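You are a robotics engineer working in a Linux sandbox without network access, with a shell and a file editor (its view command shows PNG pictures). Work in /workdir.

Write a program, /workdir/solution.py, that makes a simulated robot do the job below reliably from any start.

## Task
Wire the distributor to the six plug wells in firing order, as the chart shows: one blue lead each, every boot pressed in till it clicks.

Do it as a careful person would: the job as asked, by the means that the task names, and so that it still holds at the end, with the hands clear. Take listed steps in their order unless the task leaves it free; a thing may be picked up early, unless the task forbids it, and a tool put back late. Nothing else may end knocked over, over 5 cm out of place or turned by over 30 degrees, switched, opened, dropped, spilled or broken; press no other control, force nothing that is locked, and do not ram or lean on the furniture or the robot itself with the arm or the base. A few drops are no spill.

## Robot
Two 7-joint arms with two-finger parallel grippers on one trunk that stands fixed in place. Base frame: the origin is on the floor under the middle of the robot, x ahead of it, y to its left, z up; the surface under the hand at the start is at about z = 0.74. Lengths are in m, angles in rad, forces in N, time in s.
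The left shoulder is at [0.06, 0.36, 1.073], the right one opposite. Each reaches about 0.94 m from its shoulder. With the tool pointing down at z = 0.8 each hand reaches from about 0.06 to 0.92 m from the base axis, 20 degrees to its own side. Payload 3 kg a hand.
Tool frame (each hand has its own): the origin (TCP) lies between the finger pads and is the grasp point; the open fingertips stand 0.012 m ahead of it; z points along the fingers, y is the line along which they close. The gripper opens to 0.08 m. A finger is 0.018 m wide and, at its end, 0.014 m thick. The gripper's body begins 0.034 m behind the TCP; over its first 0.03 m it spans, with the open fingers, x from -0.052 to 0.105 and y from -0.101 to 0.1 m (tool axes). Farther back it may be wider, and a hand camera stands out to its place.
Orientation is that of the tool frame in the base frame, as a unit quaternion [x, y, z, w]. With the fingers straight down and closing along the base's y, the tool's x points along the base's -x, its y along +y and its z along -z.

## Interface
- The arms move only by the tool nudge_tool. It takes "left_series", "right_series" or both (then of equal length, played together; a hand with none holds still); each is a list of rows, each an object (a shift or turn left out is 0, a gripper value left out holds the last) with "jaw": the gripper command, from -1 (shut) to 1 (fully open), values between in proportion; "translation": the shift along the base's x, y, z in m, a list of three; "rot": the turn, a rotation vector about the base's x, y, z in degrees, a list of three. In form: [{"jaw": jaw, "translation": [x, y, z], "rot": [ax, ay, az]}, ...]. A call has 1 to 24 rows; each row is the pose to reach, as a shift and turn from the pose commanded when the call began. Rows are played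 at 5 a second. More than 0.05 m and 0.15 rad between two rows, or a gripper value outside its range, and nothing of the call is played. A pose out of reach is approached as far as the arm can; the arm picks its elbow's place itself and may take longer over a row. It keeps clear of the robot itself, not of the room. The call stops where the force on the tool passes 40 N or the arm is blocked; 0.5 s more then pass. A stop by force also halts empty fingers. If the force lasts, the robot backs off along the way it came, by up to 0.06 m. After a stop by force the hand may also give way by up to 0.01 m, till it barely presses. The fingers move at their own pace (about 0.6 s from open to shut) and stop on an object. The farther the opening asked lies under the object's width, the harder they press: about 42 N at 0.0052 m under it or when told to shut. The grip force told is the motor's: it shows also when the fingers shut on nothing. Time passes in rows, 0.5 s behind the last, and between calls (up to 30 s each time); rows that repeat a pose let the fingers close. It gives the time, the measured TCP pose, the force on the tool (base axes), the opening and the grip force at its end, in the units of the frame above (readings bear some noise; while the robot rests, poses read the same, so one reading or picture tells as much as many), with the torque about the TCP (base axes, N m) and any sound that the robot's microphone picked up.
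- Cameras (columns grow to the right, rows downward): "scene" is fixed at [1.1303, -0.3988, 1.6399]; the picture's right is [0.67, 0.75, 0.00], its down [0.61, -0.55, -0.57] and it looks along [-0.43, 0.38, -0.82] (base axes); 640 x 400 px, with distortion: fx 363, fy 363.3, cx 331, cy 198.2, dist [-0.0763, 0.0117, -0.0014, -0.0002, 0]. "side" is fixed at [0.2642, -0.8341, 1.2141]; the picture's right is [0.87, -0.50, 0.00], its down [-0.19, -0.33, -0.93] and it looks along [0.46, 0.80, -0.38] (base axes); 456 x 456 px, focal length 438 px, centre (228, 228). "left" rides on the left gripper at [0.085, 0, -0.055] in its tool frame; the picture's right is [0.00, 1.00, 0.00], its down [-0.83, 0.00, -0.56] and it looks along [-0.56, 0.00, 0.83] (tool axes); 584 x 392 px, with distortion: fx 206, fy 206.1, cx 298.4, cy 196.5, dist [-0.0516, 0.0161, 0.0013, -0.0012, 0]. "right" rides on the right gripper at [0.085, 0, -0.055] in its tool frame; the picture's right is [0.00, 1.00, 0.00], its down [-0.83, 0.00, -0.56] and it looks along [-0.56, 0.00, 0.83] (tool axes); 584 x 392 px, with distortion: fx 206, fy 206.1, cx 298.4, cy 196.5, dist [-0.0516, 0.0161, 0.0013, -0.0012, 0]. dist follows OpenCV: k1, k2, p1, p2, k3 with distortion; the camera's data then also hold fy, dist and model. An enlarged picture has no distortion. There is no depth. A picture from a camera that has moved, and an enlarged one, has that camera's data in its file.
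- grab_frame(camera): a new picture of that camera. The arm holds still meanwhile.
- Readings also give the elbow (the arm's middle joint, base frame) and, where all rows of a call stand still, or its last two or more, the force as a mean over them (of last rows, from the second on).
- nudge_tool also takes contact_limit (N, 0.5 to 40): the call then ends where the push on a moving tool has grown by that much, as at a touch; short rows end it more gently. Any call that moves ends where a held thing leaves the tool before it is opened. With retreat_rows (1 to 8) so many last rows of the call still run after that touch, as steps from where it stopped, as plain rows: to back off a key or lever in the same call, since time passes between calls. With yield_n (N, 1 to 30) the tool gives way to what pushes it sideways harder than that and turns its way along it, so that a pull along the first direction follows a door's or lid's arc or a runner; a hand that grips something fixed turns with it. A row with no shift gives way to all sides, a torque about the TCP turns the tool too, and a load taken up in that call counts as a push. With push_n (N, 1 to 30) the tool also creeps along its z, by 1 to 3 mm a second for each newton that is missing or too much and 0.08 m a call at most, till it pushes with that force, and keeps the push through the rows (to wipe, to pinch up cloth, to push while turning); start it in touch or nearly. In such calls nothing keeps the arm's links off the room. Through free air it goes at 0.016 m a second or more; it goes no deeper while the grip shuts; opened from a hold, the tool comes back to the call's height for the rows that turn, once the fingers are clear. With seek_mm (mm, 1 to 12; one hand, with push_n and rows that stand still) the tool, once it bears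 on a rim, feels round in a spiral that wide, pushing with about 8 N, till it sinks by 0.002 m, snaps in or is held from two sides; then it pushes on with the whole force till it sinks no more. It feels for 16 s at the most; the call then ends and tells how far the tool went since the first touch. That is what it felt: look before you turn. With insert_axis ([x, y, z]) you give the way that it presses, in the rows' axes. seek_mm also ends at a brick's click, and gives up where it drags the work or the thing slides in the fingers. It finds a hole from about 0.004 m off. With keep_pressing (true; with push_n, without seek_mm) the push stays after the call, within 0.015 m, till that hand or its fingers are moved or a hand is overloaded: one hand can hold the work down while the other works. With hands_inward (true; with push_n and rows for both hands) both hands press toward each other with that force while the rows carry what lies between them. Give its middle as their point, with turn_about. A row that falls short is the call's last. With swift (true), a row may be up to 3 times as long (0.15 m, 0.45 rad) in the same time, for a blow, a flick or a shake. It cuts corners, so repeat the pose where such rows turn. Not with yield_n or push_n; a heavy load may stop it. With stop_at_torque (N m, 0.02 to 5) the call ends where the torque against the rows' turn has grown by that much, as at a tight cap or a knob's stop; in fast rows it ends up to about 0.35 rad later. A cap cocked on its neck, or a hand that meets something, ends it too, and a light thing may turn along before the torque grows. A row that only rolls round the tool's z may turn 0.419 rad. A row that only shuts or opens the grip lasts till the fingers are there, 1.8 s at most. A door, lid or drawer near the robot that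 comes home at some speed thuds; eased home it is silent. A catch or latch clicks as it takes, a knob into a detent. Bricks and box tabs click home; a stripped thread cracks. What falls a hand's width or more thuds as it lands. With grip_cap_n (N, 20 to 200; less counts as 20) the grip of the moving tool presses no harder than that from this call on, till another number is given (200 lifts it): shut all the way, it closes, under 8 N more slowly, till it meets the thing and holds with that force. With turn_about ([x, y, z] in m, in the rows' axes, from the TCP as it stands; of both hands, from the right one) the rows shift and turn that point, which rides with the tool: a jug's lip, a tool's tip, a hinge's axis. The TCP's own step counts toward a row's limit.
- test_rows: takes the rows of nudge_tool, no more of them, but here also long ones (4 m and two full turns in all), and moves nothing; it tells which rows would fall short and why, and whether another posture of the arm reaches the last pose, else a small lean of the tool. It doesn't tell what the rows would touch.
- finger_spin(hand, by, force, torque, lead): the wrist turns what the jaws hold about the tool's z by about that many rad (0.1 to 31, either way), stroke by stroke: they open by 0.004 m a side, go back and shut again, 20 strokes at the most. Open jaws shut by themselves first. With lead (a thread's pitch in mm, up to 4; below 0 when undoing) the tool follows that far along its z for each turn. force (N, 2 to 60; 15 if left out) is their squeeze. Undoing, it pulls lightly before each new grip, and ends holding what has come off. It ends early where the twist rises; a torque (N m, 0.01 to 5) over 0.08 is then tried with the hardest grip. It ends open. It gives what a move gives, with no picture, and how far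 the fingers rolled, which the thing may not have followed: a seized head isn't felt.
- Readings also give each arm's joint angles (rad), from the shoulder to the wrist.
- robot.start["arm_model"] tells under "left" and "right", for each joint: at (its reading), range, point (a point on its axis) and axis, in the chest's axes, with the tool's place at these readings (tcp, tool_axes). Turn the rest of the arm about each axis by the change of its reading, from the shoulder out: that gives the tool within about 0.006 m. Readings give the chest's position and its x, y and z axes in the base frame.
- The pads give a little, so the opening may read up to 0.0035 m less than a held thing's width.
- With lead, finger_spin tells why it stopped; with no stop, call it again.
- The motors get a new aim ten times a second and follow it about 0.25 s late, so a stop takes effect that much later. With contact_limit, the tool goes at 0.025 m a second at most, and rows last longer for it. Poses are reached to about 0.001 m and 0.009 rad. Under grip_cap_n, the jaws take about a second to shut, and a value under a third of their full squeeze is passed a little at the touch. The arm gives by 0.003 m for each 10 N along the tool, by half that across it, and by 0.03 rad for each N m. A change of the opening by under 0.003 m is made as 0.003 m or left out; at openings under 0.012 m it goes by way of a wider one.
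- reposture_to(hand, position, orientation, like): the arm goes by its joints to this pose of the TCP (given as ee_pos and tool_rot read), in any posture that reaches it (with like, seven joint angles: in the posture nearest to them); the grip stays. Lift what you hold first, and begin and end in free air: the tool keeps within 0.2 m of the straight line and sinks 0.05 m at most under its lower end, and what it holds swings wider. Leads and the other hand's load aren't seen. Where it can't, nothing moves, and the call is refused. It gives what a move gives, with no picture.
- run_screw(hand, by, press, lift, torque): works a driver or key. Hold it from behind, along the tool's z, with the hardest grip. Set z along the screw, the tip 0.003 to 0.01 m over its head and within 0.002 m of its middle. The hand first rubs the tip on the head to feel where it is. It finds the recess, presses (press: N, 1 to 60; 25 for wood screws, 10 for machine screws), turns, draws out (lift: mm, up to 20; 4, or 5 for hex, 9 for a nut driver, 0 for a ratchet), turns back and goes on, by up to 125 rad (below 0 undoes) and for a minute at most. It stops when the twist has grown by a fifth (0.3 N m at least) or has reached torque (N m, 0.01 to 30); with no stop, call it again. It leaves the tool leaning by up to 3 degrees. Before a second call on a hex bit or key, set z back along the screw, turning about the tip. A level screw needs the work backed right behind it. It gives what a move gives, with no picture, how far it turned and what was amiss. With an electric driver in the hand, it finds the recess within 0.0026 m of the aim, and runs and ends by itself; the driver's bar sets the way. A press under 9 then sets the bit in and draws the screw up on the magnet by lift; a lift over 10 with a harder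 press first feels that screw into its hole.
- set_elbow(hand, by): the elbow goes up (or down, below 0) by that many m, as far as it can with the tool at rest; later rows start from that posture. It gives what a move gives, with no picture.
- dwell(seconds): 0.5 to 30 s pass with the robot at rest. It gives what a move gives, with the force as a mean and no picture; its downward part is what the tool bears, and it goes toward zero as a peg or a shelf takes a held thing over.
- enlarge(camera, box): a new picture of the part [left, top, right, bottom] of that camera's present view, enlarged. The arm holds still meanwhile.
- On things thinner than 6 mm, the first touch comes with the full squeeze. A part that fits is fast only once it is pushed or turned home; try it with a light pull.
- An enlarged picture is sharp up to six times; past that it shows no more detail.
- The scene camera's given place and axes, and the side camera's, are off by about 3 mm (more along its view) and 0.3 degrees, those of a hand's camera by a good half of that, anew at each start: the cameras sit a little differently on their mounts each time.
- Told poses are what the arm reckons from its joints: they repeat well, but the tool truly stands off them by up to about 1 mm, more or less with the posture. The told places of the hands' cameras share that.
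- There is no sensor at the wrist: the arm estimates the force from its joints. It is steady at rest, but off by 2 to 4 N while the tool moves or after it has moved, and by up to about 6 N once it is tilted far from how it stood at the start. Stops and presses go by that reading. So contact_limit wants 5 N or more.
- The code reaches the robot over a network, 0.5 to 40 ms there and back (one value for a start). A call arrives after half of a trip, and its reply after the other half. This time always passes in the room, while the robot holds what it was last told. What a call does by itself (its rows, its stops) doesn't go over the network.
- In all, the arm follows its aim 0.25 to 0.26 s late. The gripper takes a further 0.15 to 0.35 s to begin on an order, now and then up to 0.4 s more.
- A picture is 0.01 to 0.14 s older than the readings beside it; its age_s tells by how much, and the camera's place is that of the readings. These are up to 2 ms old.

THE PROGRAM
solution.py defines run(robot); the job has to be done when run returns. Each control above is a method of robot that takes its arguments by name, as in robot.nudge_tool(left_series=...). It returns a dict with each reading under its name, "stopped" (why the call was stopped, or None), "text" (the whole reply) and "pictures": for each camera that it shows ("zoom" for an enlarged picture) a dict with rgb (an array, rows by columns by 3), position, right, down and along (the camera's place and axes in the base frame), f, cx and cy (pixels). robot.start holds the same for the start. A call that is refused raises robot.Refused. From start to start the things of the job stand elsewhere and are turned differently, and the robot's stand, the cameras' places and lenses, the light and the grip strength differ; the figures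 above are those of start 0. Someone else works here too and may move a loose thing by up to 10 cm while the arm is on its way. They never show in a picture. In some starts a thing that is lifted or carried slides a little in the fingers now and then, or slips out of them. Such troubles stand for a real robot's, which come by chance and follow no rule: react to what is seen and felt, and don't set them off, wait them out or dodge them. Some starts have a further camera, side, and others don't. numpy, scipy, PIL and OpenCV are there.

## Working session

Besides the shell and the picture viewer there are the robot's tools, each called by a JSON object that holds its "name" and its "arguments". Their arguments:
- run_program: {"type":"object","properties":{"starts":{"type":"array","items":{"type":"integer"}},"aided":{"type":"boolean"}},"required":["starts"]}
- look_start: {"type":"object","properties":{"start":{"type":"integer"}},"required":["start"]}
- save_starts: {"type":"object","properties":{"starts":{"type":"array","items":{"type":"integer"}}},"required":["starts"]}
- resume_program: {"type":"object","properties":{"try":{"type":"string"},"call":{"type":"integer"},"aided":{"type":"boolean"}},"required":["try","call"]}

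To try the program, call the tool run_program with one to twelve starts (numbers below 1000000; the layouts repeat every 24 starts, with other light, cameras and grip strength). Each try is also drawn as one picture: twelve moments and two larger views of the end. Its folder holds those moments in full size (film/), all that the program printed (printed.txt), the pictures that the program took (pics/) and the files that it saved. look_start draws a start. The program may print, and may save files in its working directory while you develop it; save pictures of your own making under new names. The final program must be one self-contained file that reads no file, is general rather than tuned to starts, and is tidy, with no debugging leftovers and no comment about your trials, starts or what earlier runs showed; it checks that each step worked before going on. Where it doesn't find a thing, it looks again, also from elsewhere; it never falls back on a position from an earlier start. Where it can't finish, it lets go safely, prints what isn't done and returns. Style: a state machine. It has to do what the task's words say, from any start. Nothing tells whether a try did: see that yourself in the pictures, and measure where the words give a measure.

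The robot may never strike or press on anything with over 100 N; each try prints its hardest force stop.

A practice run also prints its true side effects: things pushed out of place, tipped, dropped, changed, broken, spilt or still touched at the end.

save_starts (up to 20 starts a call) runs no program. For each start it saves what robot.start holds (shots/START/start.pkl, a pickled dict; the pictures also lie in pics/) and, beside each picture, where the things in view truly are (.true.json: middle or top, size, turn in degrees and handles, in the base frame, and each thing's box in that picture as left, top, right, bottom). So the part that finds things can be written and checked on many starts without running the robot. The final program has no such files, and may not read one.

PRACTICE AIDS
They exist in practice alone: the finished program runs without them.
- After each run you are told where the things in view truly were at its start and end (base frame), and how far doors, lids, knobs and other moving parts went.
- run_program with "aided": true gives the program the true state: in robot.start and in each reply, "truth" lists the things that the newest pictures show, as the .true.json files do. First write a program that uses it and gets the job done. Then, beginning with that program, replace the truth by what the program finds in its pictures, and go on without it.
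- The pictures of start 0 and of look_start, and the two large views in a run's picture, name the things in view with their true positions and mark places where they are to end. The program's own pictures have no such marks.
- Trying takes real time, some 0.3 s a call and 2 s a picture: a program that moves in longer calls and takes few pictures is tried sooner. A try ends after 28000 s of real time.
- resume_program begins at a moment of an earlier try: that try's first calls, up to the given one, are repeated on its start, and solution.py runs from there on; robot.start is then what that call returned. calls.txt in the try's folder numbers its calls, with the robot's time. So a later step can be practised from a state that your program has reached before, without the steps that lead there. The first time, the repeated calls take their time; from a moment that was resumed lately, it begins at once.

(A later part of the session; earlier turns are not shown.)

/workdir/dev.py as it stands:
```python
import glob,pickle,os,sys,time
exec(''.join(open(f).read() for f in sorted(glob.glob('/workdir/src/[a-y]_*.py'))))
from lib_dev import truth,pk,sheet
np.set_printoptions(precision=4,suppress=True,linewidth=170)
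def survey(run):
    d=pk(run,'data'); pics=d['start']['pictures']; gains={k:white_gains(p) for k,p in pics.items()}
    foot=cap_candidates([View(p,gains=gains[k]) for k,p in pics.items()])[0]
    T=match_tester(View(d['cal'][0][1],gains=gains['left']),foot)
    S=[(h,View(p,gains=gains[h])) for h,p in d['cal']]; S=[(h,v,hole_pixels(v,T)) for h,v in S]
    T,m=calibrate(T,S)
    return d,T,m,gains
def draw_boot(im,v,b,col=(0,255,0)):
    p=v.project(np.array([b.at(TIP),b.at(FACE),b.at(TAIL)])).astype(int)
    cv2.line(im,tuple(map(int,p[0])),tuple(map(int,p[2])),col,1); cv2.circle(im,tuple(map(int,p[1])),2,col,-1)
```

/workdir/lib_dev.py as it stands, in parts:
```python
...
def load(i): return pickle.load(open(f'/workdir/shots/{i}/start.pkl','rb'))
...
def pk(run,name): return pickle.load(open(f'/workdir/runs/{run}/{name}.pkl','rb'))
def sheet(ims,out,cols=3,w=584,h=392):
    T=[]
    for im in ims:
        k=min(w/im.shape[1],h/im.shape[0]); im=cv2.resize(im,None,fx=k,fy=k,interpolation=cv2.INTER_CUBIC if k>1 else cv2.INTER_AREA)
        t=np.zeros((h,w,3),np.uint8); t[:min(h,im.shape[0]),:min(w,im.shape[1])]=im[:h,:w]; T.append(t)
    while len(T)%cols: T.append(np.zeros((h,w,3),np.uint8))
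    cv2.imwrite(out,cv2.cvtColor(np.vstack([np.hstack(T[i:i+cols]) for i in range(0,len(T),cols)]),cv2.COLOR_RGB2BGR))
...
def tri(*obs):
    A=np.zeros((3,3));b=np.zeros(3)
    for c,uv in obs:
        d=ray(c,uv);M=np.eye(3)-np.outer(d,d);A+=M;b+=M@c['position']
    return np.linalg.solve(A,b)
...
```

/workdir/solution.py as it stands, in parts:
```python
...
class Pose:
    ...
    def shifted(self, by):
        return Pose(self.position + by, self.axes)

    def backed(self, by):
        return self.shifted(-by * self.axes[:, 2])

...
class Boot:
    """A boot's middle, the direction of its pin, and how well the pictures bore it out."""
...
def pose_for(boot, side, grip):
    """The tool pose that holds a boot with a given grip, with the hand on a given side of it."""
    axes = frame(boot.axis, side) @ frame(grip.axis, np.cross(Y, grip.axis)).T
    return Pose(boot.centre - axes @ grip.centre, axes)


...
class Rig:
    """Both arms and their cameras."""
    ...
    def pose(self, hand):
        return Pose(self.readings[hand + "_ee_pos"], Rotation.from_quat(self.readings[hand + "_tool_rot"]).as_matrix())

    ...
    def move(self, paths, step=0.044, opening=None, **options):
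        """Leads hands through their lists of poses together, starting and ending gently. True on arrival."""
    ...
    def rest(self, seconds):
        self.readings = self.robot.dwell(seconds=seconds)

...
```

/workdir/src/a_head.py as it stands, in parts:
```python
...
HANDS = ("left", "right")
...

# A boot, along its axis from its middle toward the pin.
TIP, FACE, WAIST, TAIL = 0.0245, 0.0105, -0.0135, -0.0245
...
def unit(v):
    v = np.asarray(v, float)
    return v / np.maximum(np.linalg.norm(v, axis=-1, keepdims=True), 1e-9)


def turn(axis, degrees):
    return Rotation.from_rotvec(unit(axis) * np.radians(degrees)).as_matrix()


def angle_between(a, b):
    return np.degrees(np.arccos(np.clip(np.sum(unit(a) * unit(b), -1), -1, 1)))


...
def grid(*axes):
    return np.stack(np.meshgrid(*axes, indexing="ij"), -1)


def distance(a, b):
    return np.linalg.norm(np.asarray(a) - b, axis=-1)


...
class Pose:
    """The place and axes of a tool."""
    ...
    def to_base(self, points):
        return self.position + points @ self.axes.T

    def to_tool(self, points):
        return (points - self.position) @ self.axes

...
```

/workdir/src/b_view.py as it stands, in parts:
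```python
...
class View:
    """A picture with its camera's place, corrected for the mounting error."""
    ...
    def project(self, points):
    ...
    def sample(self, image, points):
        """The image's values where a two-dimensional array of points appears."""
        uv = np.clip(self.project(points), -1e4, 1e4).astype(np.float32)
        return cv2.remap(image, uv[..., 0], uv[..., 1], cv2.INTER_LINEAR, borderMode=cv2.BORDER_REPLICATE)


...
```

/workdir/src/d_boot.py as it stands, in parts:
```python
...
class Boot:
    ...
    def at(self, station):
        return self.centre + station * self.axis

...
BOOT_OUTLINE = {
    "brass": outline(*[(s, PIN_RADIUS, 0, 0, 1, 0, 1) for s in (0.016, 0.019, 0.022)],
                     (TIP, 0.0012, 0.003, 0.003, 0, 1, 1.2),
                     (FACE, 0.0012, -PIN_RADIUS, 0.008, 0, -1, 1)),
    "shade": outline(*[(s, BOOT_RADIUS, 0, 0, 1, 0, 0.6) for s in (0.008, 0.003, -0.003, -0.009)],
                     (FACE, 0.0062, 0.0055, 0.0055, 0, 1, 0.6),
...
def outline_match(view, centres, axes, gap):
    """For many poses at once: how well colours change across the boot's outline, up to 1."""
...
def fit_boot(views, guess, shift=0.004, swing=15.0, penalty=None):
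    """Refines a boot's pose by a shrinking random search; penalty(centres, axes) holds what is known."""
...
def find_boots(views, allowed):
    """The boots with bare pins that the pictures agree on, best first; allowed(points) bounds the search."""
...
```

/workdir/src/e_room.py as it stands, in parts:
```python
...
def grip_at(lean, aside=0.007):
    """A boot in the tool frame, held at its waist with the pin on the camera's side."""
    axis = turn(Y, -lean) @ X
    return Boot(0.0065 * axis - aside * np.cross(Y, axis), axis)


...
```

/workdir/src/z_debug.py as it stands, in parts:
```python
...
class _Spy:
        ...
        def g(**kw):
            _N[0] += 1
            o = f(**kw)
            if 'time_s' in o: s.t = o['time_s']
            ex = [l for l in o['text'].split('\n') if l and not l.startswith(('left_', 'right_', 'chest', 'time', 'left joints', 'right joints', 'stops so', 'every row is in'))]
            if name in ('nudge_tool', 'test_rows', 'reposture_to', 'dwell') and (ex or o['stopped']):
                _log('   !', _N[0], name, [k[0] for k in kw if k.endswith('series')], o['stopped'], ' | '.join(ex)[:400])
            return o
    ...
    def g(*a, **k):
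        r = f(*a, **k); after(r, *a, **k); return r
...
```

{"name": "run_program", "arguments": {"starts": [0,14]}}

```text
start 0: the program ran to its end; ended at 120 s after 75 calls; force stops 0; side effects: ig lead a is still touched; ig lead is still touched; picture: runs/011_start0/film.png
truly, at the start (base frame, m): ignition lead middle [0.716, -0.222, 0.745]; lead boot middle [0.566, -0.231, 0.749], turned -84.0 degrees; lead boot middle [0.865, -0.201, 0.749], turned -84.0 degrees; ignition lead middle [0.717, -0.282, 0.745]; lead boot middle [0.566, -0.28, 0.749], turned -88.0 degrees; lead boot middle [0.867, -0.271, 0.749], turned -88.0 degrees; ignition lead middle [0.767, -0.36, 0.745]; lead boot middle [0.616, -0.367, 0.749], turned -85.0 degrees; lead boot middle [0.916, -0.34, 0.749], turned -85.0 degrees; ignition lead middle [0.717, 0.216, 0.745]; lead boot middle [0.566, 0.212, 0.749], turned -91.0 degrees; lead boot middle [0.867, 0.208, 0.749], turned -91.0 degrees; ignition lead middle [0.709, 0.265, 0.745]; lead boot middle [0.559, 0.249, 0.749], turned -86.0 degrees; lead boot middle [0.86, 0.269, 0.749], turned -86.0 degrees; ignition lead middle [0.724, 0.327, 0.745]
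truly, at the end (base frame, m): ignition lead middle [0.716, -0.222, 0.745]; lead boot middle [0.566, -0.231, 0.749], turned -84.0 degrees; lead boot middle [0.865, -0.201, 0.749], turned -84.0 degrees; ignition lead middle [0.757, -0.068, 0.924]; lead boot middle [0.73, -0.138, 0.842], turned -1.0 degrees; lead boot middle [0.77, 0.002, 0.854], turned 55.0 degrees; ignition lead middle [0.767, -0.36, 0.745]; lead boot middle [0.616, -0.367, 0.749], turned -85.0 degrees; lead boot middle [0.916, -0.34, 0.749], turned -85.0 degrees; ignition lead middle [0.717, 0.216, 0.745]; lead boot middle [0.566, 0.212, 0.749], turned -91.0 degrees; lead boot middle [0.867, 0.208, 0.749], turned -91.0 degrees; ignition lead middle [0.709, 0.265, 0.745]; lead boot middle [0.559, 0.249, 0.749], turned -86.0 degrees; lead boot middle [0.86, 0.269, 0.749], turned -86.0 degrees; ignition lead middle [0.599, -0.033, 1.101]
plugged 2 states 13 catch real 214

start 14: the program ran to its end; ended at 48 s after 32 calls; force stops 0; side effects: ig lead a is still touched; picture: runs/011_start14/film.png
truly, at the start (base frame, m): ignition lead middle [0.505, -0.304, 0.745]; lead boot middle [0.354, -0.3, 0.749], turned -89.0 degrees; lead boot middle [0.655, -0.296, 0.749], turned -89.0 degrees; ignition lead middle [0.544, -0.344, 0.745]; lead boot middle [0.394, -0.335, 0.749], turned -91.0 degrees; lead boot middle [0.695, -0.34, 0.749], turned -91.0 degrees; ignition lead middle [0.581, -0.433, 0.745]; lead boot middle [0.431, -0.45, 0.749], turned -81.0 degrees; lead boot middle [0.728, -0.405, 0.749], turned -81.0 degrees; ignition lead middle [0.512, 0.141, 0.745]; lead boot middle [0.361, 0.138, 0.749], turned -91.0 degrees; lead boot middle [0.662, 0.132, 0.749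], turned -91.0 degrees; ignition lead middle [0.475, 0.188, 0.745]; lead boot middle [0.325, 0.186, 0.749], turned -91.0 degrees; lead boot middle [0.626, 0.179, 0.749], turned -91.0 degrees; ignition lead middle [0.604, 0.295, 0.745]
truly, at the end (base frame, m): ignition lead middle [0.505, -0.304, 0.745]; lead boot middle [0.354, -0.3, 0.749], turned -89.0 degrees; lead boot middle [0.655, -0.296, 0.749], turned -89.0 degrees; ignition lead middle [0.544, -0.344, 0.745]; lead boot middle [0.394, -0.335, 0.749], turned -91.0 degrees; lead boot middle [0.695, -0.34, 0.749], turned -91.0 degrees; ignition lead middle [0.391, -0.051, 1.113]; lead boot middle [0.381, -0.172, 1.13], turned 0.0 degrees; lead boot middle [0.391, 0.039, 1.001], turned -6.0 degrees; ignition lead middle [0.512, 0.141, 0.745]; lead boot middle [0.361, 0.138, 0.749], turned -91.0 degrees; lead boot middle [0.662, 0.132, 0.749], turned -91.0 degrees; ignition lead middle [0.475, 0.188, 0.745]; lead boot middle [0.325, 0.186, 0.749], turned -91.0 degrees; lead boot middle [0.626, 0.179, 0.749], turned -91.0 degrees; ignition lead middle [0.604, 0.295, 0.745]
plugged 0 states 6 catch real 67
```

```bash
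cd /workdir; cat runs/011_start0/log.txt runs/011_start14/log.txt; cat > show.py <<'E'
import sys,glob,pickle,cv2
from lib_dev import sheet
run=sys.argv[1]; lo,hi=(int(a) for a in sys.argv[2:4]) if len(sys.argv)>2 else (0,9999)
ims=[]
for f in sorted(glob.glob(f'runs/{run}/view*.pkl'),key=lambda f:int(f.split('view')[1][:-4])):
    n=int(f.split('view')[1][:-4])
    if lo<=n<=hi:
        d=pickle.load(open(f,'rb')); im=d['picture']['rgb'].copy(); cv2.putText(im,f"{n} {d['hand']}",(5,25),0,0.9,(255,255,0),2); ims.append(im)
sheet(ims,'v/a.png',4,400,268)
E
python show.py 011_start0 17 99
```

```text
== find_tester lead None call 0 t 0
   look 3 left 
   look 5 left 
   look 7 left 
   look 10 right 
   look 12 right 
   look 14 right 
tester [ 0.7309 -0.0212  0.7405] -0.017481177286279403 150.002864283921 {'left': array([ 0.0005,  0.002 ,  0.0013,  0.0014, -0.0014, -0.0018]), 'right': array([-0.0016,  0.0002, -0.0012, -0.0007, -0.0032,  0.0003])}
== next_lead lead None call 15 t 23
== find_lead lead 2 call 15 t 23
   look 17 right 
   look 19 right 
   boot [ 0.5671 -0.282   0.7483] [-1.   -0.02 -0.01] 0.75
   boot [ 0.5669 -0.2328  0.7484] [-1.   -0.09 -0.01] 0.75
   boot [ 0.6168 -0.3681  0.7489] [-1.   -0.09  0.01] 0.73
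   boot [ 0.8664 -0.2024  0.7482] [1.   0.1  0.01] 0.48
== pick lead 2 call 20 t 26
   look 22 right 
   grip 25 right 0 -> 0.0175 41.9 F [2.1, 0.0, 1.0]
== present lead 2 call 26 t 38
== catch lead 2 call 27 t 41
   look 29 left 
   look 31 left 
   look 32 right 
   boot [0.594  0.0988 1.0059] [ 0.07  0.47 -0.88] 0.49
   look 34 left 
   look 35 right 
   grip 37 left 0 -> 0.0173 42.3 F [-1.4, 1.6, -2.3]
== plug_tower lead 2 call 37 t 53
   look 38 left 
   look 40 left 
   ! 42 nudge_tool ['l'] stopped in row 3 (left hand): it sank and bears again, or is held from two sides; the commanded pose is now the measured one the left tool went since the first touch: [-0.0052, 0.0022, -0.0135] | heard: snap | stopped in row 3 (left hand): it sank and bears again, or is held from two sides; the commanded pose is now the measured one
   pressed 42 True tip-socket [-0.0029  0.0013 -0.0104] F [0.2, 1.4, -1.4] q [1.157, 1.094, -0.735, 1.628, 0.623, -0.038, 0.335]
   grip 43 left 0.028 -> 0.0281 0.0 F [-0.5, 0.8, -1.7]
== plug_well lead 2 call 45 t 71
   look 46 right 
   look 48 right 
   ! 50 nudge_tool ['r'] stopped in row 3 (right hand): it sank and bears again, or is held from two sides; the commanded pose is now the measured one the right tool went since the first touch: [-0.0014, 0.0012, -0.0128] | heard: snap | stopped in row 3 (right hand): it sank and bears again, or is held from two sides; the commanded pose is now the measured one
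   pressed 50 True tip-socket [-0.0011  0.0013 -0.0127] F [2.3, -3.8, 2.7] q [-0.335, 0.874, 0.604, 1.653, 0.627, 0.749, -1.988]
   grip 51 right 0.028 -> 0.0284 0.0 F [2.3, -2.2, 2.0]
== next_lead lead 2 call 53 t 91
== find_lead lead 5 call 53 t 91
   look 55 left 
   look 57 left 
   boot [0.5781 0.2955 0.7489] [-0.99 -0.16  0.03] 0.72
   boot [0.5601 0.2476 0.7489] [-1.   -0.06  0.  ] 0.72
   boot [0.5671 0.2108 0.7488] [-1.    0.01  0.  ] 0.72
== pick lead 5 call 58 t 94
   look 60 left 
   grip 63 left 0 -> 0.0175 41.9 F [-0.5, 0.0, -0.4]
== present lead 5 call 64 t 105
== catch lead 5 call 65 t 109
   look 67 right 
   look 69 right 
   look 70 left 
   boot [ 0.5925 -0.1228  0.9898] [ 0.04 -0.36 -0.93] 0.48
   look 72 right 
   look 73 left 
   grip 75 right 0 -> 0.0 29.7 F [0.0, -1.6, 0.5]
== find_tester lead None call 0 t 0
   look 3 left 
   look 5 left 
   look 7 left 
   look 10 right 
   look 12 right 
   look 14 right 
tester [ 0.5314 -0.0706  0.741 ] 0.2829511743632749 150.09285237504486 {'left': array([-0.0001, -0.0016,  0.0015,  0.0018, -0.0006, -0.0004]), 'right': array([-0.0006,  0.0032,  0.0013,  0.0009, -0.0035,  0.0024])}
== next_lead lead None call 15 t 24
== find_lead lead 2 call 15 t 24
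   look 17 right 
   look 19 right 
   boot [ 0.3551 -0.3007  0.7495] [-1.   -0.   -0.02] 0.69
   boot [ 0.3946 -0.3353  0.7493] [-1.    0.02  0.  ] 0.67
   boot [ 0.4319 -0.4505  0.7487] [-0.99 -0.14  0.04] 0.65
== pick lead 2 call 20 t 28
   look 22 right 
   grip 25 right 0 -> 0.0176 27.9 F [-0.9, -1.0, 1.7]
== present lead 2 call 26 t 39
== catch lead 2 call 27 t 42
   look 29 left 
   look 31 left 
   look 32 right 
```

View /workdir/v/a.png

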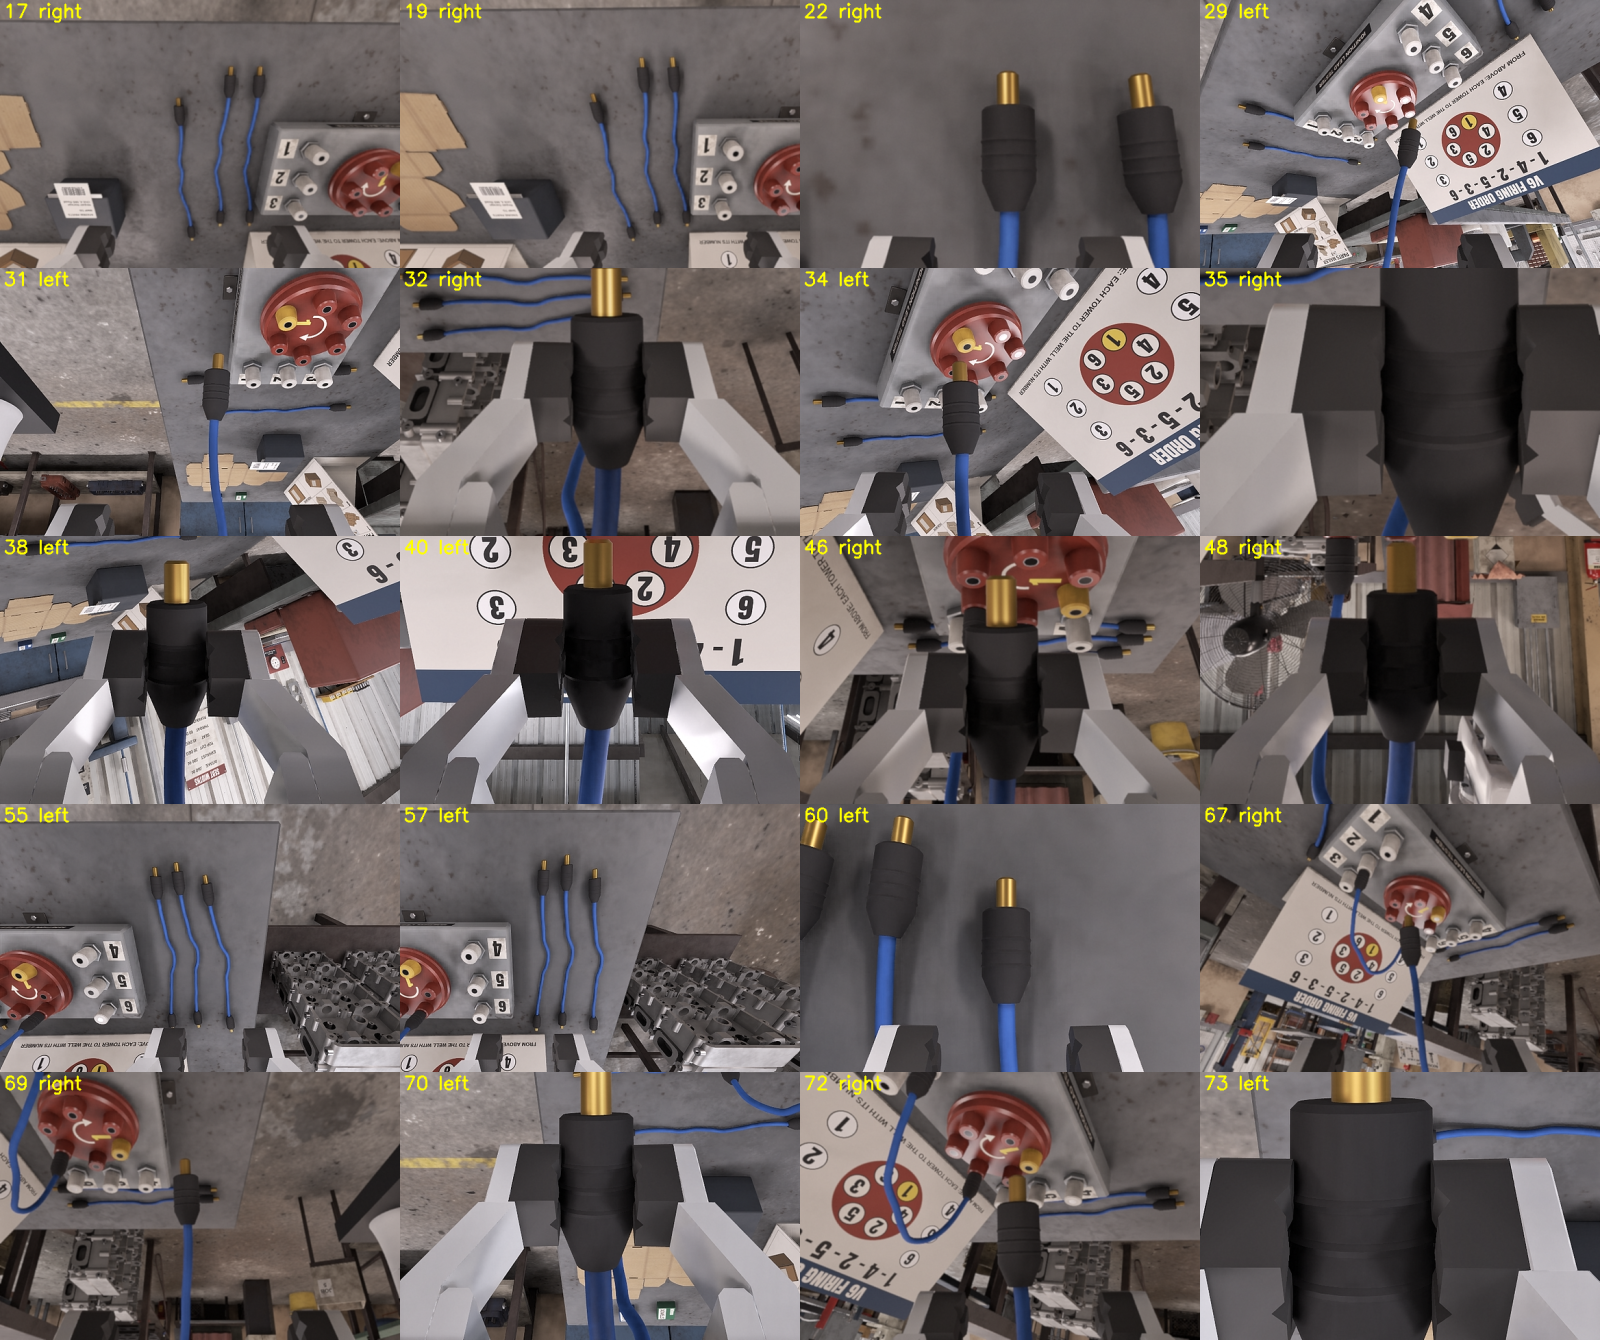

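View /workdir/runs/011_start0/film.png

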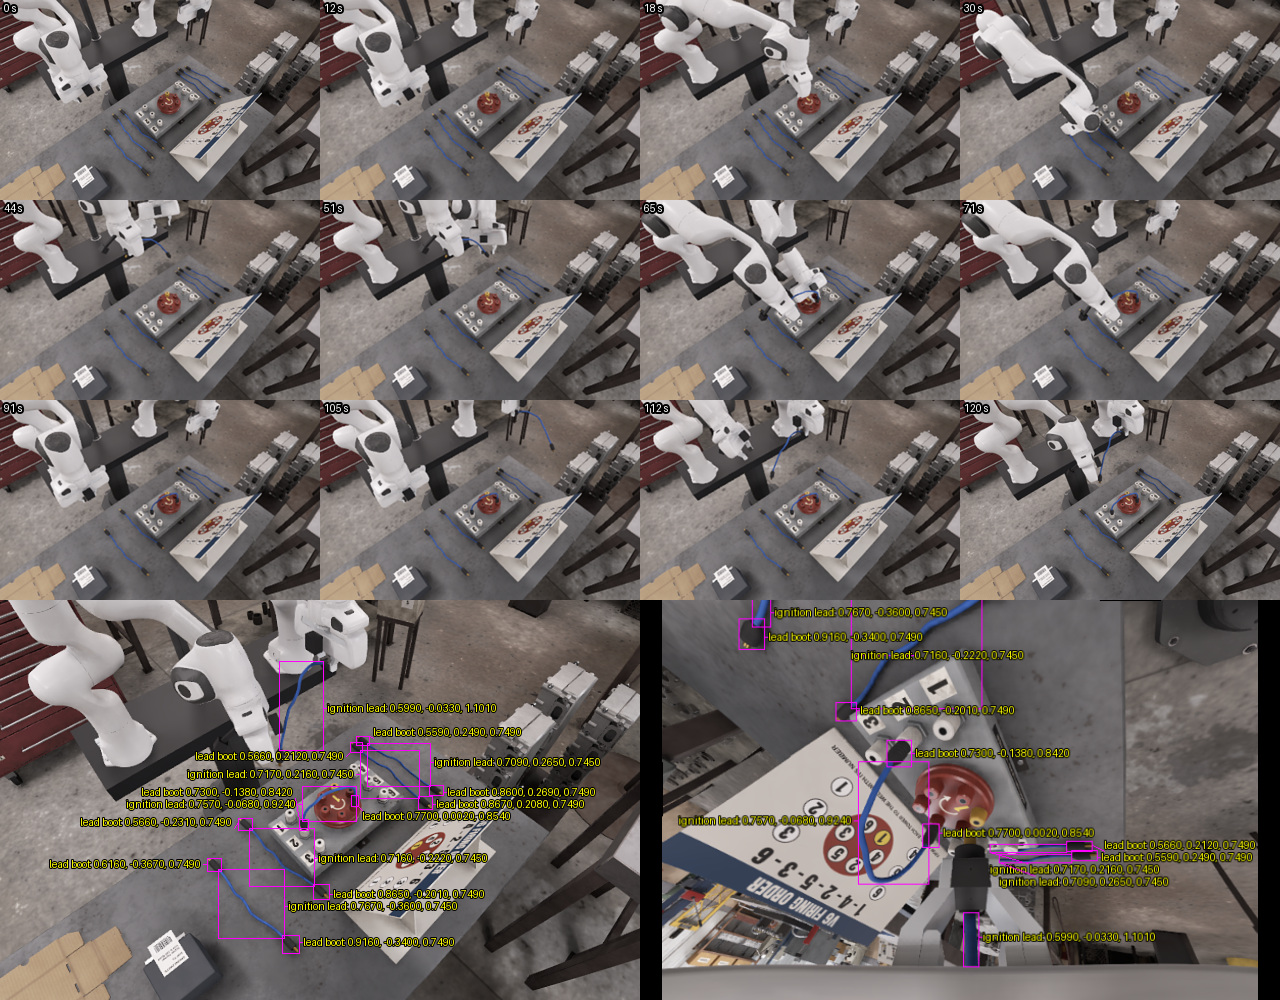

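```bash
cd /workdir; cat >> dev.py <<'E'
def vw(run,n):
    d=pk(run,f'view{n:03d}'); v=View(d['picture'],d['mount'],d['gains']); v.poses={h:Pose(*p) for h,p in d['poses'].items()}; v.hand=d['hand']; v.pts=d['pts']; return v
def bs(b): return f'{b.centre} {b.axis.round(2)} {b.score:.2f}'
def draw_outline(v,b):
    im=v.picture['rgb'].copy(); centres=b.centre[None]; axes=b.axis[None]
    for colour, rows in BOOT_OUTLINE.items():
        station, offset, toward, away, out_across, out_along, weight = rows.T
        spine = centres[:, None] + station[:, None] * axes[:, None]
        sight = unit(spine - v.position); across = unit(np.cross(axes[:, None], sight)); along = np.cross(sight, across)
        facing = -np.sum(axes[:, None] * sight, -1)
        edge = spine + offset[:, None] * across + np.where(facing > 0, toward * facing, -away * facing)[..., None] * along
        for p in v.project(edge[0]): cv2.circle(im,(int(p[0]*16),int(p[1]*16)),24,(0,255,0),-1,cv2.LINE_AA,4)
    return im
E
cat > t3.py <<'E'
from dev import *
ims=[]
for run,ns in (('011_start0',(29,31,34)),('011_start0',(67,69,72)),('011_start14',(29,31))):
    V=[vw(run,n) for n in ns]; c=V[0].pts.mean(0)
    B=find_boots(V[:2],lambda p:distance(p,c)<0.15); print(run,c,[bs(b) for b in B])
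    if len(V)>2: b=fit_boot(V,B[0],0.003,6); print('   3 views',bs(b),[outline_match(v,b.centre[None],b.axis[None],0.002).round(2) for v in V]); ims.append(draw_outline(V[2],b))
for n,lean,e in ((32,42,0.008),(46,42,0.008),(48,42,0.008),(70,42,0.008),(38,46,0.007),(40,46,0.007)):
    v=vw('011_start0',n); P=v.poses[v.hand]; g=grip_at(lean,e); y=P.axes[:,1]
    b=fit_boot([v],g.to_base(P),0.004,10,lambda c,a:(((c-P.position)@y)/0.004)**2+((a@y)/0.2)**2)
    t=b.to_tool(P); print(n,bs(t),'lean',np.degrees(np.arctan2(t.axis[2],t.axis[0])).round(1),'tip-nominal',b.at(TIP)-g.to_base(P).at(TIP)); ims.append(draw_outline(v,b))
sheet(ims,'v/a.png',3)
E
python t3.py
```

```text
011_start0 [0.5815 0.079  1.0207] ['[0.594  0.0988 1.0059] [ 0.07  0.48 -0.88] 0.76', '[0.5832 0.1045 1.016 ] [-0.57  0.78 -0.26] 0.44']
   3 views [0.594  0.0983 1.0056] [ 0.07  0.46 -0.88] 0.45 [array([0.66]), array([0.87]), array([-0.18])]
011_start0 [ 0.5807 -0.1209  1.0201] ['[ 0.5925 -0.1228  0.9898] [ 0.04 -0.36 -0.93] 0.75']
   3 views [ 0.5926 -0.1225  0.9892] [ 0.05 -0.41 -0.91] 0.44 [array([0.72]), array([0.72]), array([-0.1])]
011_start14 [0.3812 0.0293 1.0219] ['[0.3922 0.0179 0.9852] [ 0.04  0.33 -0.94] 0.58']
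32 [ 0.0057 -0.0003  0.0079] [0.78 0.   0.62] 0.70 lean 38.6 tip-nominal [ 0.0003 -0.0073  0.0032]
46 [0.0012 0.0002 0.011 ] [ 0.61 -0.03  0.79] 0.75 lean 52.3 tip-nominal [ 0.0006  0.0026 -0.0031]
48 [ 0.0006 -0.0005  0.0102] [ 0.65 -0.01  0.76] 0.86 lean 49.3 tip-nominal [ 0.0006  0.0023 -0.0006]
70 [0.003  0.0009 0.0097] [ 0.73 -0.02  0.69] 0.70 lean 43.4 tip-nominal [ 0.0005  0.0031 -0.    ]
38 [-0.0028  0.0003  0.0158] [0.72 0.01 0.69] 0.90 lean 43.7 tip-nominal [ 0.0034 -0.0032 -0.0035]
40 [-0.0028 -0.0007  0.0159] [0.71 0.01 0.71] 0.93 lean 45.1 tip-nominal [ 0.0057 -0.0004 -0.0029]
```

View /workdir/v/a.png

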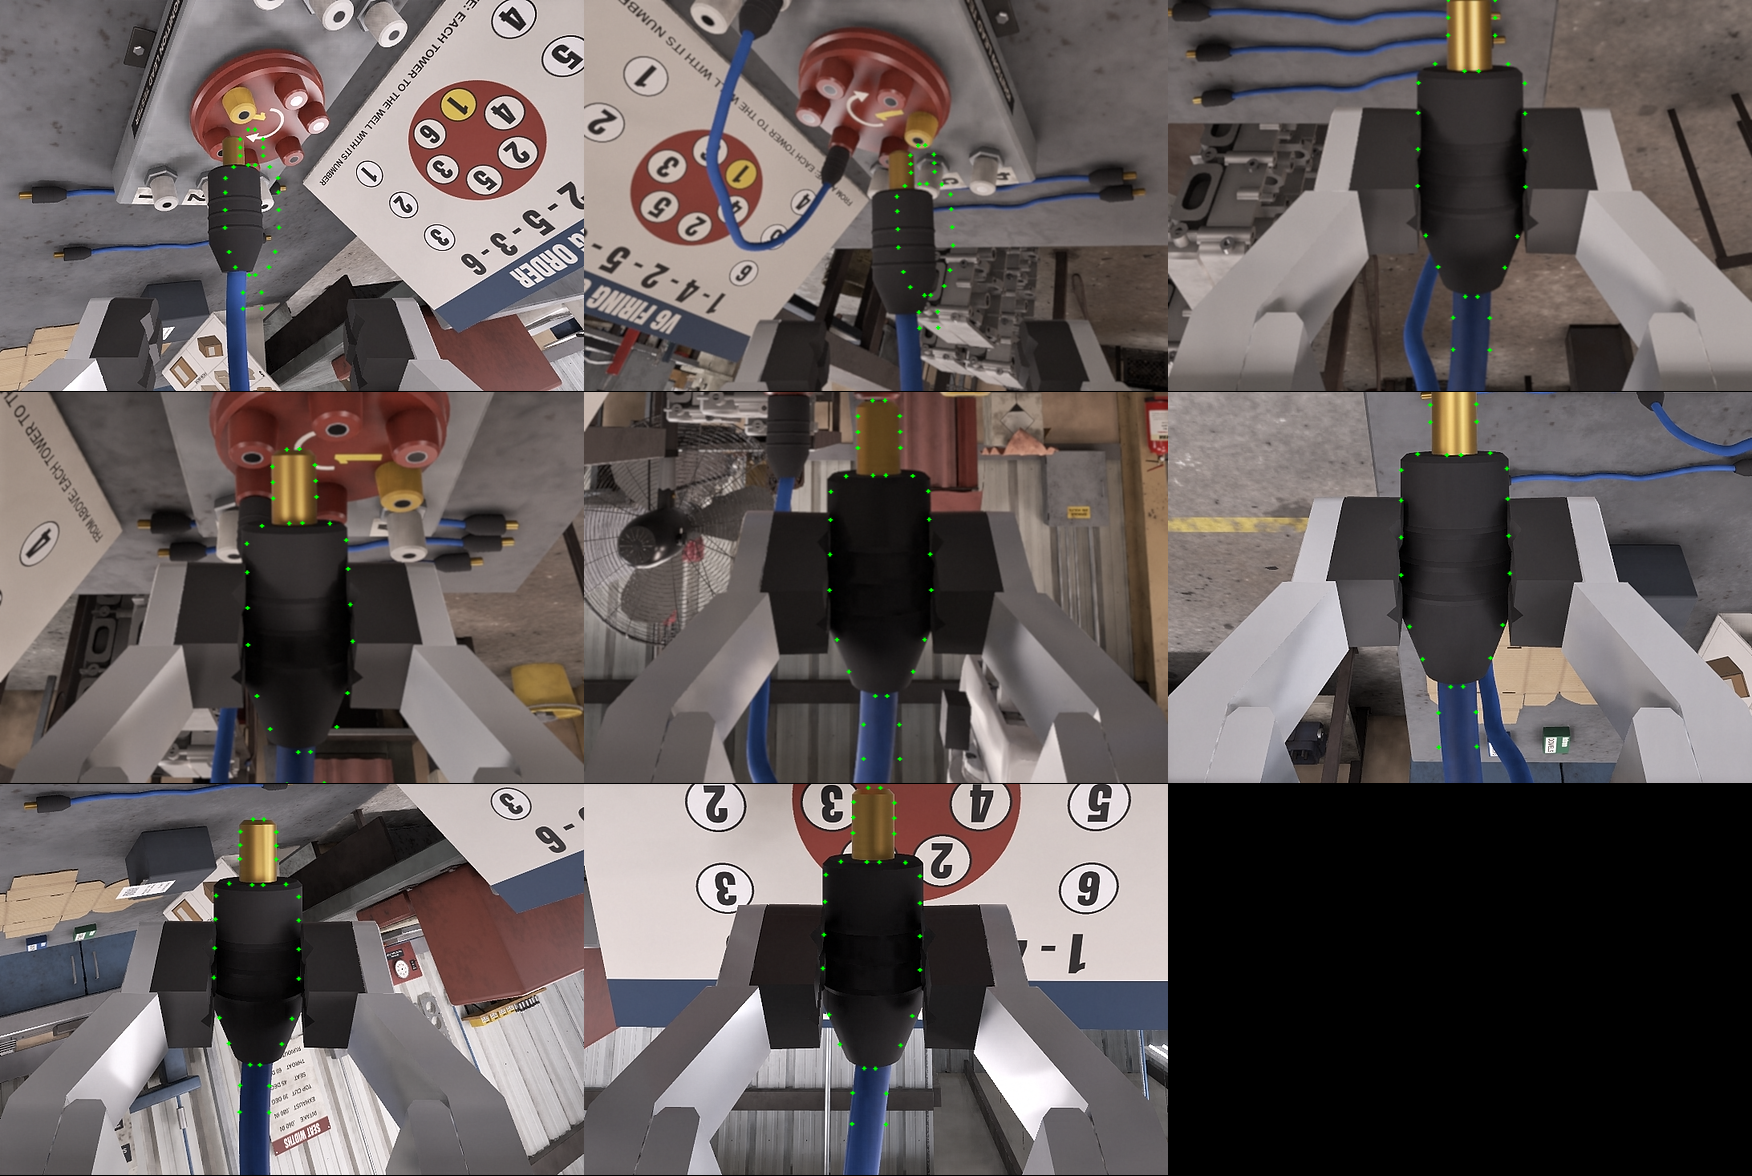

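```bash
cd /workdir; grep -n "" runs/011_start14/calls.txt | sed -n 24,34p | cut -c1-150; cat > exp.py <<'E'
def run(robot):
    rig=Rig.__new__(Rig); rig.robot=robot; rig.readings=robot.start
    p=rig.pose('right').position
    exp=Boot(p+[0,0.2,-0.12],0.3*Y-Z)
    rig.move({'left':[pose_for(exp,Y-X,grip_at(46)).backed(0.1).shifted(0.04*unit(Y-X))]})
    for k in range(26):
        o=robot.grab_frame(camera='left')
        print(rig.readings['time_s'],[t['centre'] for t in o['truth'] if t['name']=='lead boot' and t['centre'][2]>0.9 and t['centre'][2]<1.08])
        rig.rest(0.5 if k%5<4 else 2.0)
E
cat src/[a-y]_*.py exp.py > solution.py
```

```text
24:24 34.1 s nudge_tool
25:25 35.6 s nudge_tool
26:26 39.3 s nudge_tool
27:27 42.5 s nudge_tool
28:28 45.2 s nudge_tool
29:29 45.3 s enlarge
30:30 47.6 s nudge_tool
31:31 47.6 s enlarge
32:32 47.7 s enlarge
```

{"name": "resume_program", "arguments": {"try": "011_start14", "call": 27, "aided": true}}

```text
start 14: the program ran to its end; ended at 81 s after 53 calls; force stops 0; side effects: ig lead a is still touched; picture: runs/012_start14/film.png
truly, at the start (base frame, m): ignition lead middle [0.505, -0.304, 0.745]; lead boot middle [0.354, -0.3, 0.749], turned -89.0 degrees; lead boot middle [0.655, -0.296, 0.749], turned -89.0 degrees; ignition lead middle [0.544, -0.344, 0.745]; lead boot middle [0.394, -0.335, 0.749], turned -91.0 degrees; lead boot middle [0.695, -0.34, 0.749], turned -91.0 degrees; ignition lead middle [0.581, -0.433, 0.745]; lead boot middle [0.431, -0.45, 0.749], turned -81.0 degrees; lead boot middle [0.728, -0.405, 0.749], turned -81.0 degrees; ignition lead middle [0.512, 0.141, 0.745]; lead boot middle [0.361, 0.138, 0.749], turned -91.0 degrees; lead boot middle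 [0.662, 0.132, 0.749], turned -91.0 degrees; ignition lead middle [0.475, 0.188, 0.745]; lead boot middle [0.325, 0.186, 0.749], turned -91.0 degrees; lead boot middle [0.626, 0.179, 0.749], turned -91.0 degrees; ignition lead middle [0.604, 0.295, 0.745]
truly, at the end (base frame, m): ignition lead middle [0.505, -0.304, 0.745]; lead boot middle [0.354, -0.3, 0.749], turned -89.0 degrees; lead boot middle [0.655, -0.296, 0.749], turned -89.0 degrees; ignition lead middle [0.544, -0.344, 0.745]; lead boot middle [0.394, -0.335, 0.749], turned -91.0 degrees; lead boot middle [0.695, -0.34, 0.749], turned -91.0 degrees; ignition lead middle [0.391, -0.051, 1.113]; lead boot middle [0.381, -0.172, 1.13], turned 0.0 degrees; lead boot middle [0.391, 0.039, 1.001], turned -6.0 degrees; ignition lead middle [0.512, 0.141, 0.745]; lead boot middle [0.361, 0.138, 0.749], turned -91.0 degrees; lead boot middle [0.662, 0.132, 0.749], turned -91.0 degrees; ignition lead middle [0.475, 0.188, 0.745]; lead boot middle [0.325, 0.186, 0.749], turned -91.0 degrees; lead boot middle [0.626, 0.179, 0.749], turned -91.0 degrees; ignition lead middle [0.604, 0.295, 0.745]
45.2 [[0.379, 0.031, 0.995]]
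46.3 [[0.386, 0.036, 0.999]]
47.4 [[0.39, 0.038, 1.001]]
48.5 [[0.391, 0.039, 1.001]]
49.6 [[0.391, 0.039, 1.001]]
52.1 [[0.391, 0.039, 1.001]]
53.2 [[0.391, 0.039, 1.001]]
54.3 [[0.391, 0.039, 1.001]]
55.4 [[0.391, 0.039, 1.001]]
56.5 [[0.391, 0.039, 1.001]]
59.1 [[0.391, 0.039, 1.001]]
60.2 [[0.391, 0.039, 1.001]]
61.2 [[0.391, 0.039, 1.001]]
62.3 [[0.391, 0.039, 1.001]]
63.4 [[0.391, 0.039, 1.001]]
66.0 [[0.391, 0.039, 1.001]]
67.1 [[0.391, 0.039, 1.001]]
68.2 [[0.391, 0.039, 1.001]]
69.3 [[0.391, 0.039, 1.001]]
70.3 [[0.391, 0.039, 1.001]]
72.9 [[0.391, 0.039, 1.001]]
74.0 [[0.391, 0.039, 1.001]]
75.1 [[0.391, 0.039, 1.001]]
76.2 [[0.391, 0.039, 1.001]]
77.3 [[0.391, 0.039, 1.001]]
79.8 [[0.391, 0.039, 1.001]]
```

```bash
cd /workdir; cat > t4.py <<'E'
from dev import *
from lib_dev import tri
d,T,m,g=survey('008_start17')
ims=[p['rgb'] for p in d['chart']]
cv2.imwrite('v/a.png',cv2.cvtColor(cv2.resize(np.hstack(ims),None,fx=1.6,fy=1.6,interpolation=cv2.INTER_CUBIC),cv2.COLOR_RGB2BGR)); print(T.foot,ims[0].shape)
E
python t4.py
```

```text
[ 0.5309 -0.021   0.7401] (391, 584, 3)
```

View /workdir/v/a.png

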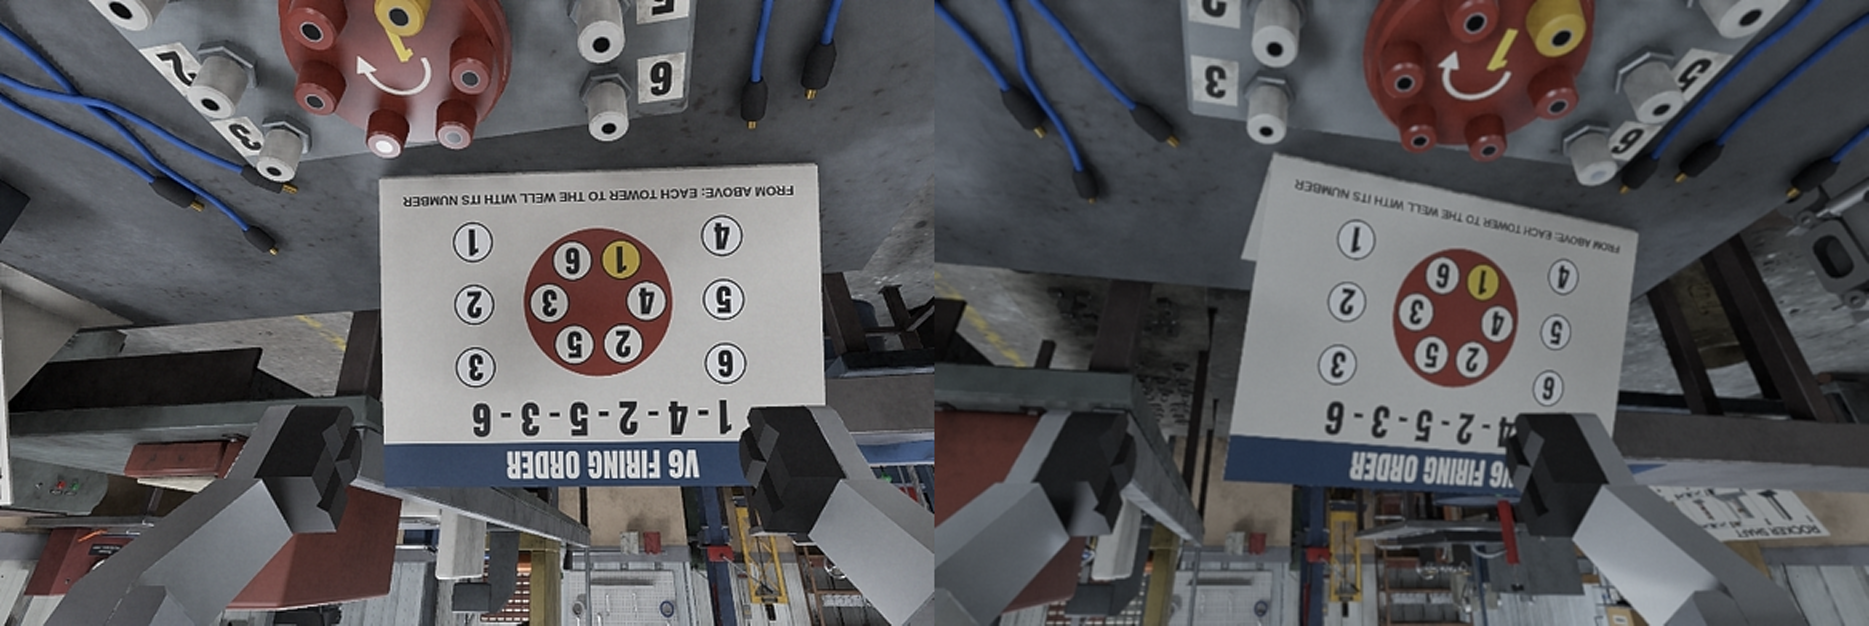

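```bash
cd /workdir; cat > t4.py <<'E'
from dev import *
from lib_dev import tri
d,T,m,g=survey('008_start17')
a,b=d['chart']
P={k:tri((a,np.array(u)/1.6),(b,(np.array(v)-[934.4,0])/1.6)) for k,u,v in (('br',(379,180),(1273,154)),('bl',(817,164),(1639,233)),('tr',(385,486),(1225,481)),('hr',(384,444),(1231,435)),('disc',(598,302),(1457,320)),('d1',(524,303),(1393,313)),('d2',(672,300),(1518,324)))}
for k,p in P.items(): print(k,p-T.foot)
print('width',distance(P['br'],P['bl']),'slant',distance(P['tr'],P['br']),'white',distance(P['hr'],P['br']),'lean',angle_between(P['tr']-P['br'],Z),'disc',distance(P['disc'],(P['br']+P['bl'])/2),distance(P['d1'],P['d2']))
E
python t4.py
```

```text
br [ 0.1719 -0.1088  0.0033]
bl [0.2238 0.3127 0.0023]
tr [ 0.3177 -0.1248  0.2646]
hr [ 0.2989 -0.1233  0.2288]
disc [0.2631 0.0946 0.1114]
d1 [0.2528 0.0233 0.1131]
d2 [0.2688 0.1653 0.11  ]
width 0.4246761046419869 slant 0.2996597443228662 white 0.2592086099341211 lean 29.308220454802594 disc 0.12698183003554697 0.14299196011418774
```

```bash
cd /workdir; python - <<'E'
p='src/a_head.py'; s=open(p).read()
s=s.replace('''# A boot, along''','''# The chart's board, which leans back, and the red disc on it.
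CHART_HALF_WIDTH, CHART_SLANT, CHART_LEAN = 0.2125, 0.3, 30
DISC_UP, DISC_RADIUS = 0.127, 0.071

# A boot, along''')
open(p,'w').write(s)
p='src/c_block.py'; s=open(p).read()
s+='''def find_chart(view, foot):
    """Points all over the chart's board, which stands behind the tester, or None."""

    def on_board(across_and_up):
        return np.reshape(across_and_up, (-1, 2)) @ [Y, turn(Y, CHART_LEAN) @ Z]

    def border(grow):
        sides = grid([-CHART_HALF_WIDTH - grow, CHART_HALF_WIDTH + grow], np.linspace(0.03, 0.21, 5))
        return np.concatenate([on_board(sides), on_board(grid(np.linspace(-0.19, 0.19, 10), [-grow]))])

    def circle(radius):
        return on_board([(turn(Z, a) @ X * radius)[:2] + [0, DISC_UP] for a in range(0, 360, 30)])

    places = foot + grid(np.arange(0.1, 0.36, 0.006), np.arange(-0.25, 0.25, 0.006), [0]).reshape(-1, 1, 3)
    fits = []
    for yaw in range(-36, 37, 2):
        axes = turn(Z, yaw)
        outside, inside = (view.sample(view.shade, places + border(grow) @ axes.T) for grow in (0.007, -0.007))
        disc, rim = (view.sample(view.red, places + circle(DISC_RADIUS + grow) @ axes.T) for grow in (-0.006, 0.008))
        scores = np.tanh((outside - inside) / 0.3).mean(1) + (disc - rim).mean(1)
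        fits.append((scores.max(), places[scores.argmax()], axes))
    score, place, axes = max(fits, key=lambda fit: fit[0])
    board = grid(np.linspace(-CHART_HALF_WIDTH, CHART_HALF_WIDTH, 36), np.linspace(0, CHART_SLANT, 24))
    print(score)
    return place + on_board(board) @ axes.T if score > 0.9 else None


'''
open(p,'w').write(s)
E
cat > t4.py <<'E'
from dev import *
from lib_dev import load
for s in (1,2,17,21):
    d,T,m,g=survey(f'008_start{s}')
    for h,p in zip(HANDS,d['chart']):
        t=time.time(); c=find_chart(View(p,m[h],g[h]),T.foot); print(s,h,c[0]-T.foot,c[-24]-T.foot,round(time.time()-t,2))
E
python t4.py; sed -i '/^    print(score)$/d' src/c_block.py
```

```text
1.617702
1 left [ 0.1711 -0.2133  0.    ] [0.2449 0.2053 0.    ] 0.27
1.7119544
1 right [ 0.1918 -0.2213  0.    ] [0.2362 0.2013 0.    ] 0.27
1.5485086
2 left [ 0.2034 -0.1264  0.    ] [0.1886 0.2984 0.    ] 0.34
1.5102158
2 right [ 0.1974 -0.1324  0.    ] [0.1826 0.2924 0.    ] 0.37
1.6814923
17 left [ 0.1812 -0.12    0.    ] [0.2108 0.304  0.    ] 0.28
1.569939
17 right [ 0.1738 -0.1133  0.    ] [0.2182 0.3093 0.    ] 0.3
1.493947
21 left [ 0.238  -0.2285  0.    ] [0.238  0.1965 0.    ] 0.32
1.6742406
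21 right [ 0.2454 -0.2344  0.    ] [0.2306 0.1904 0.    ] 0.32
```

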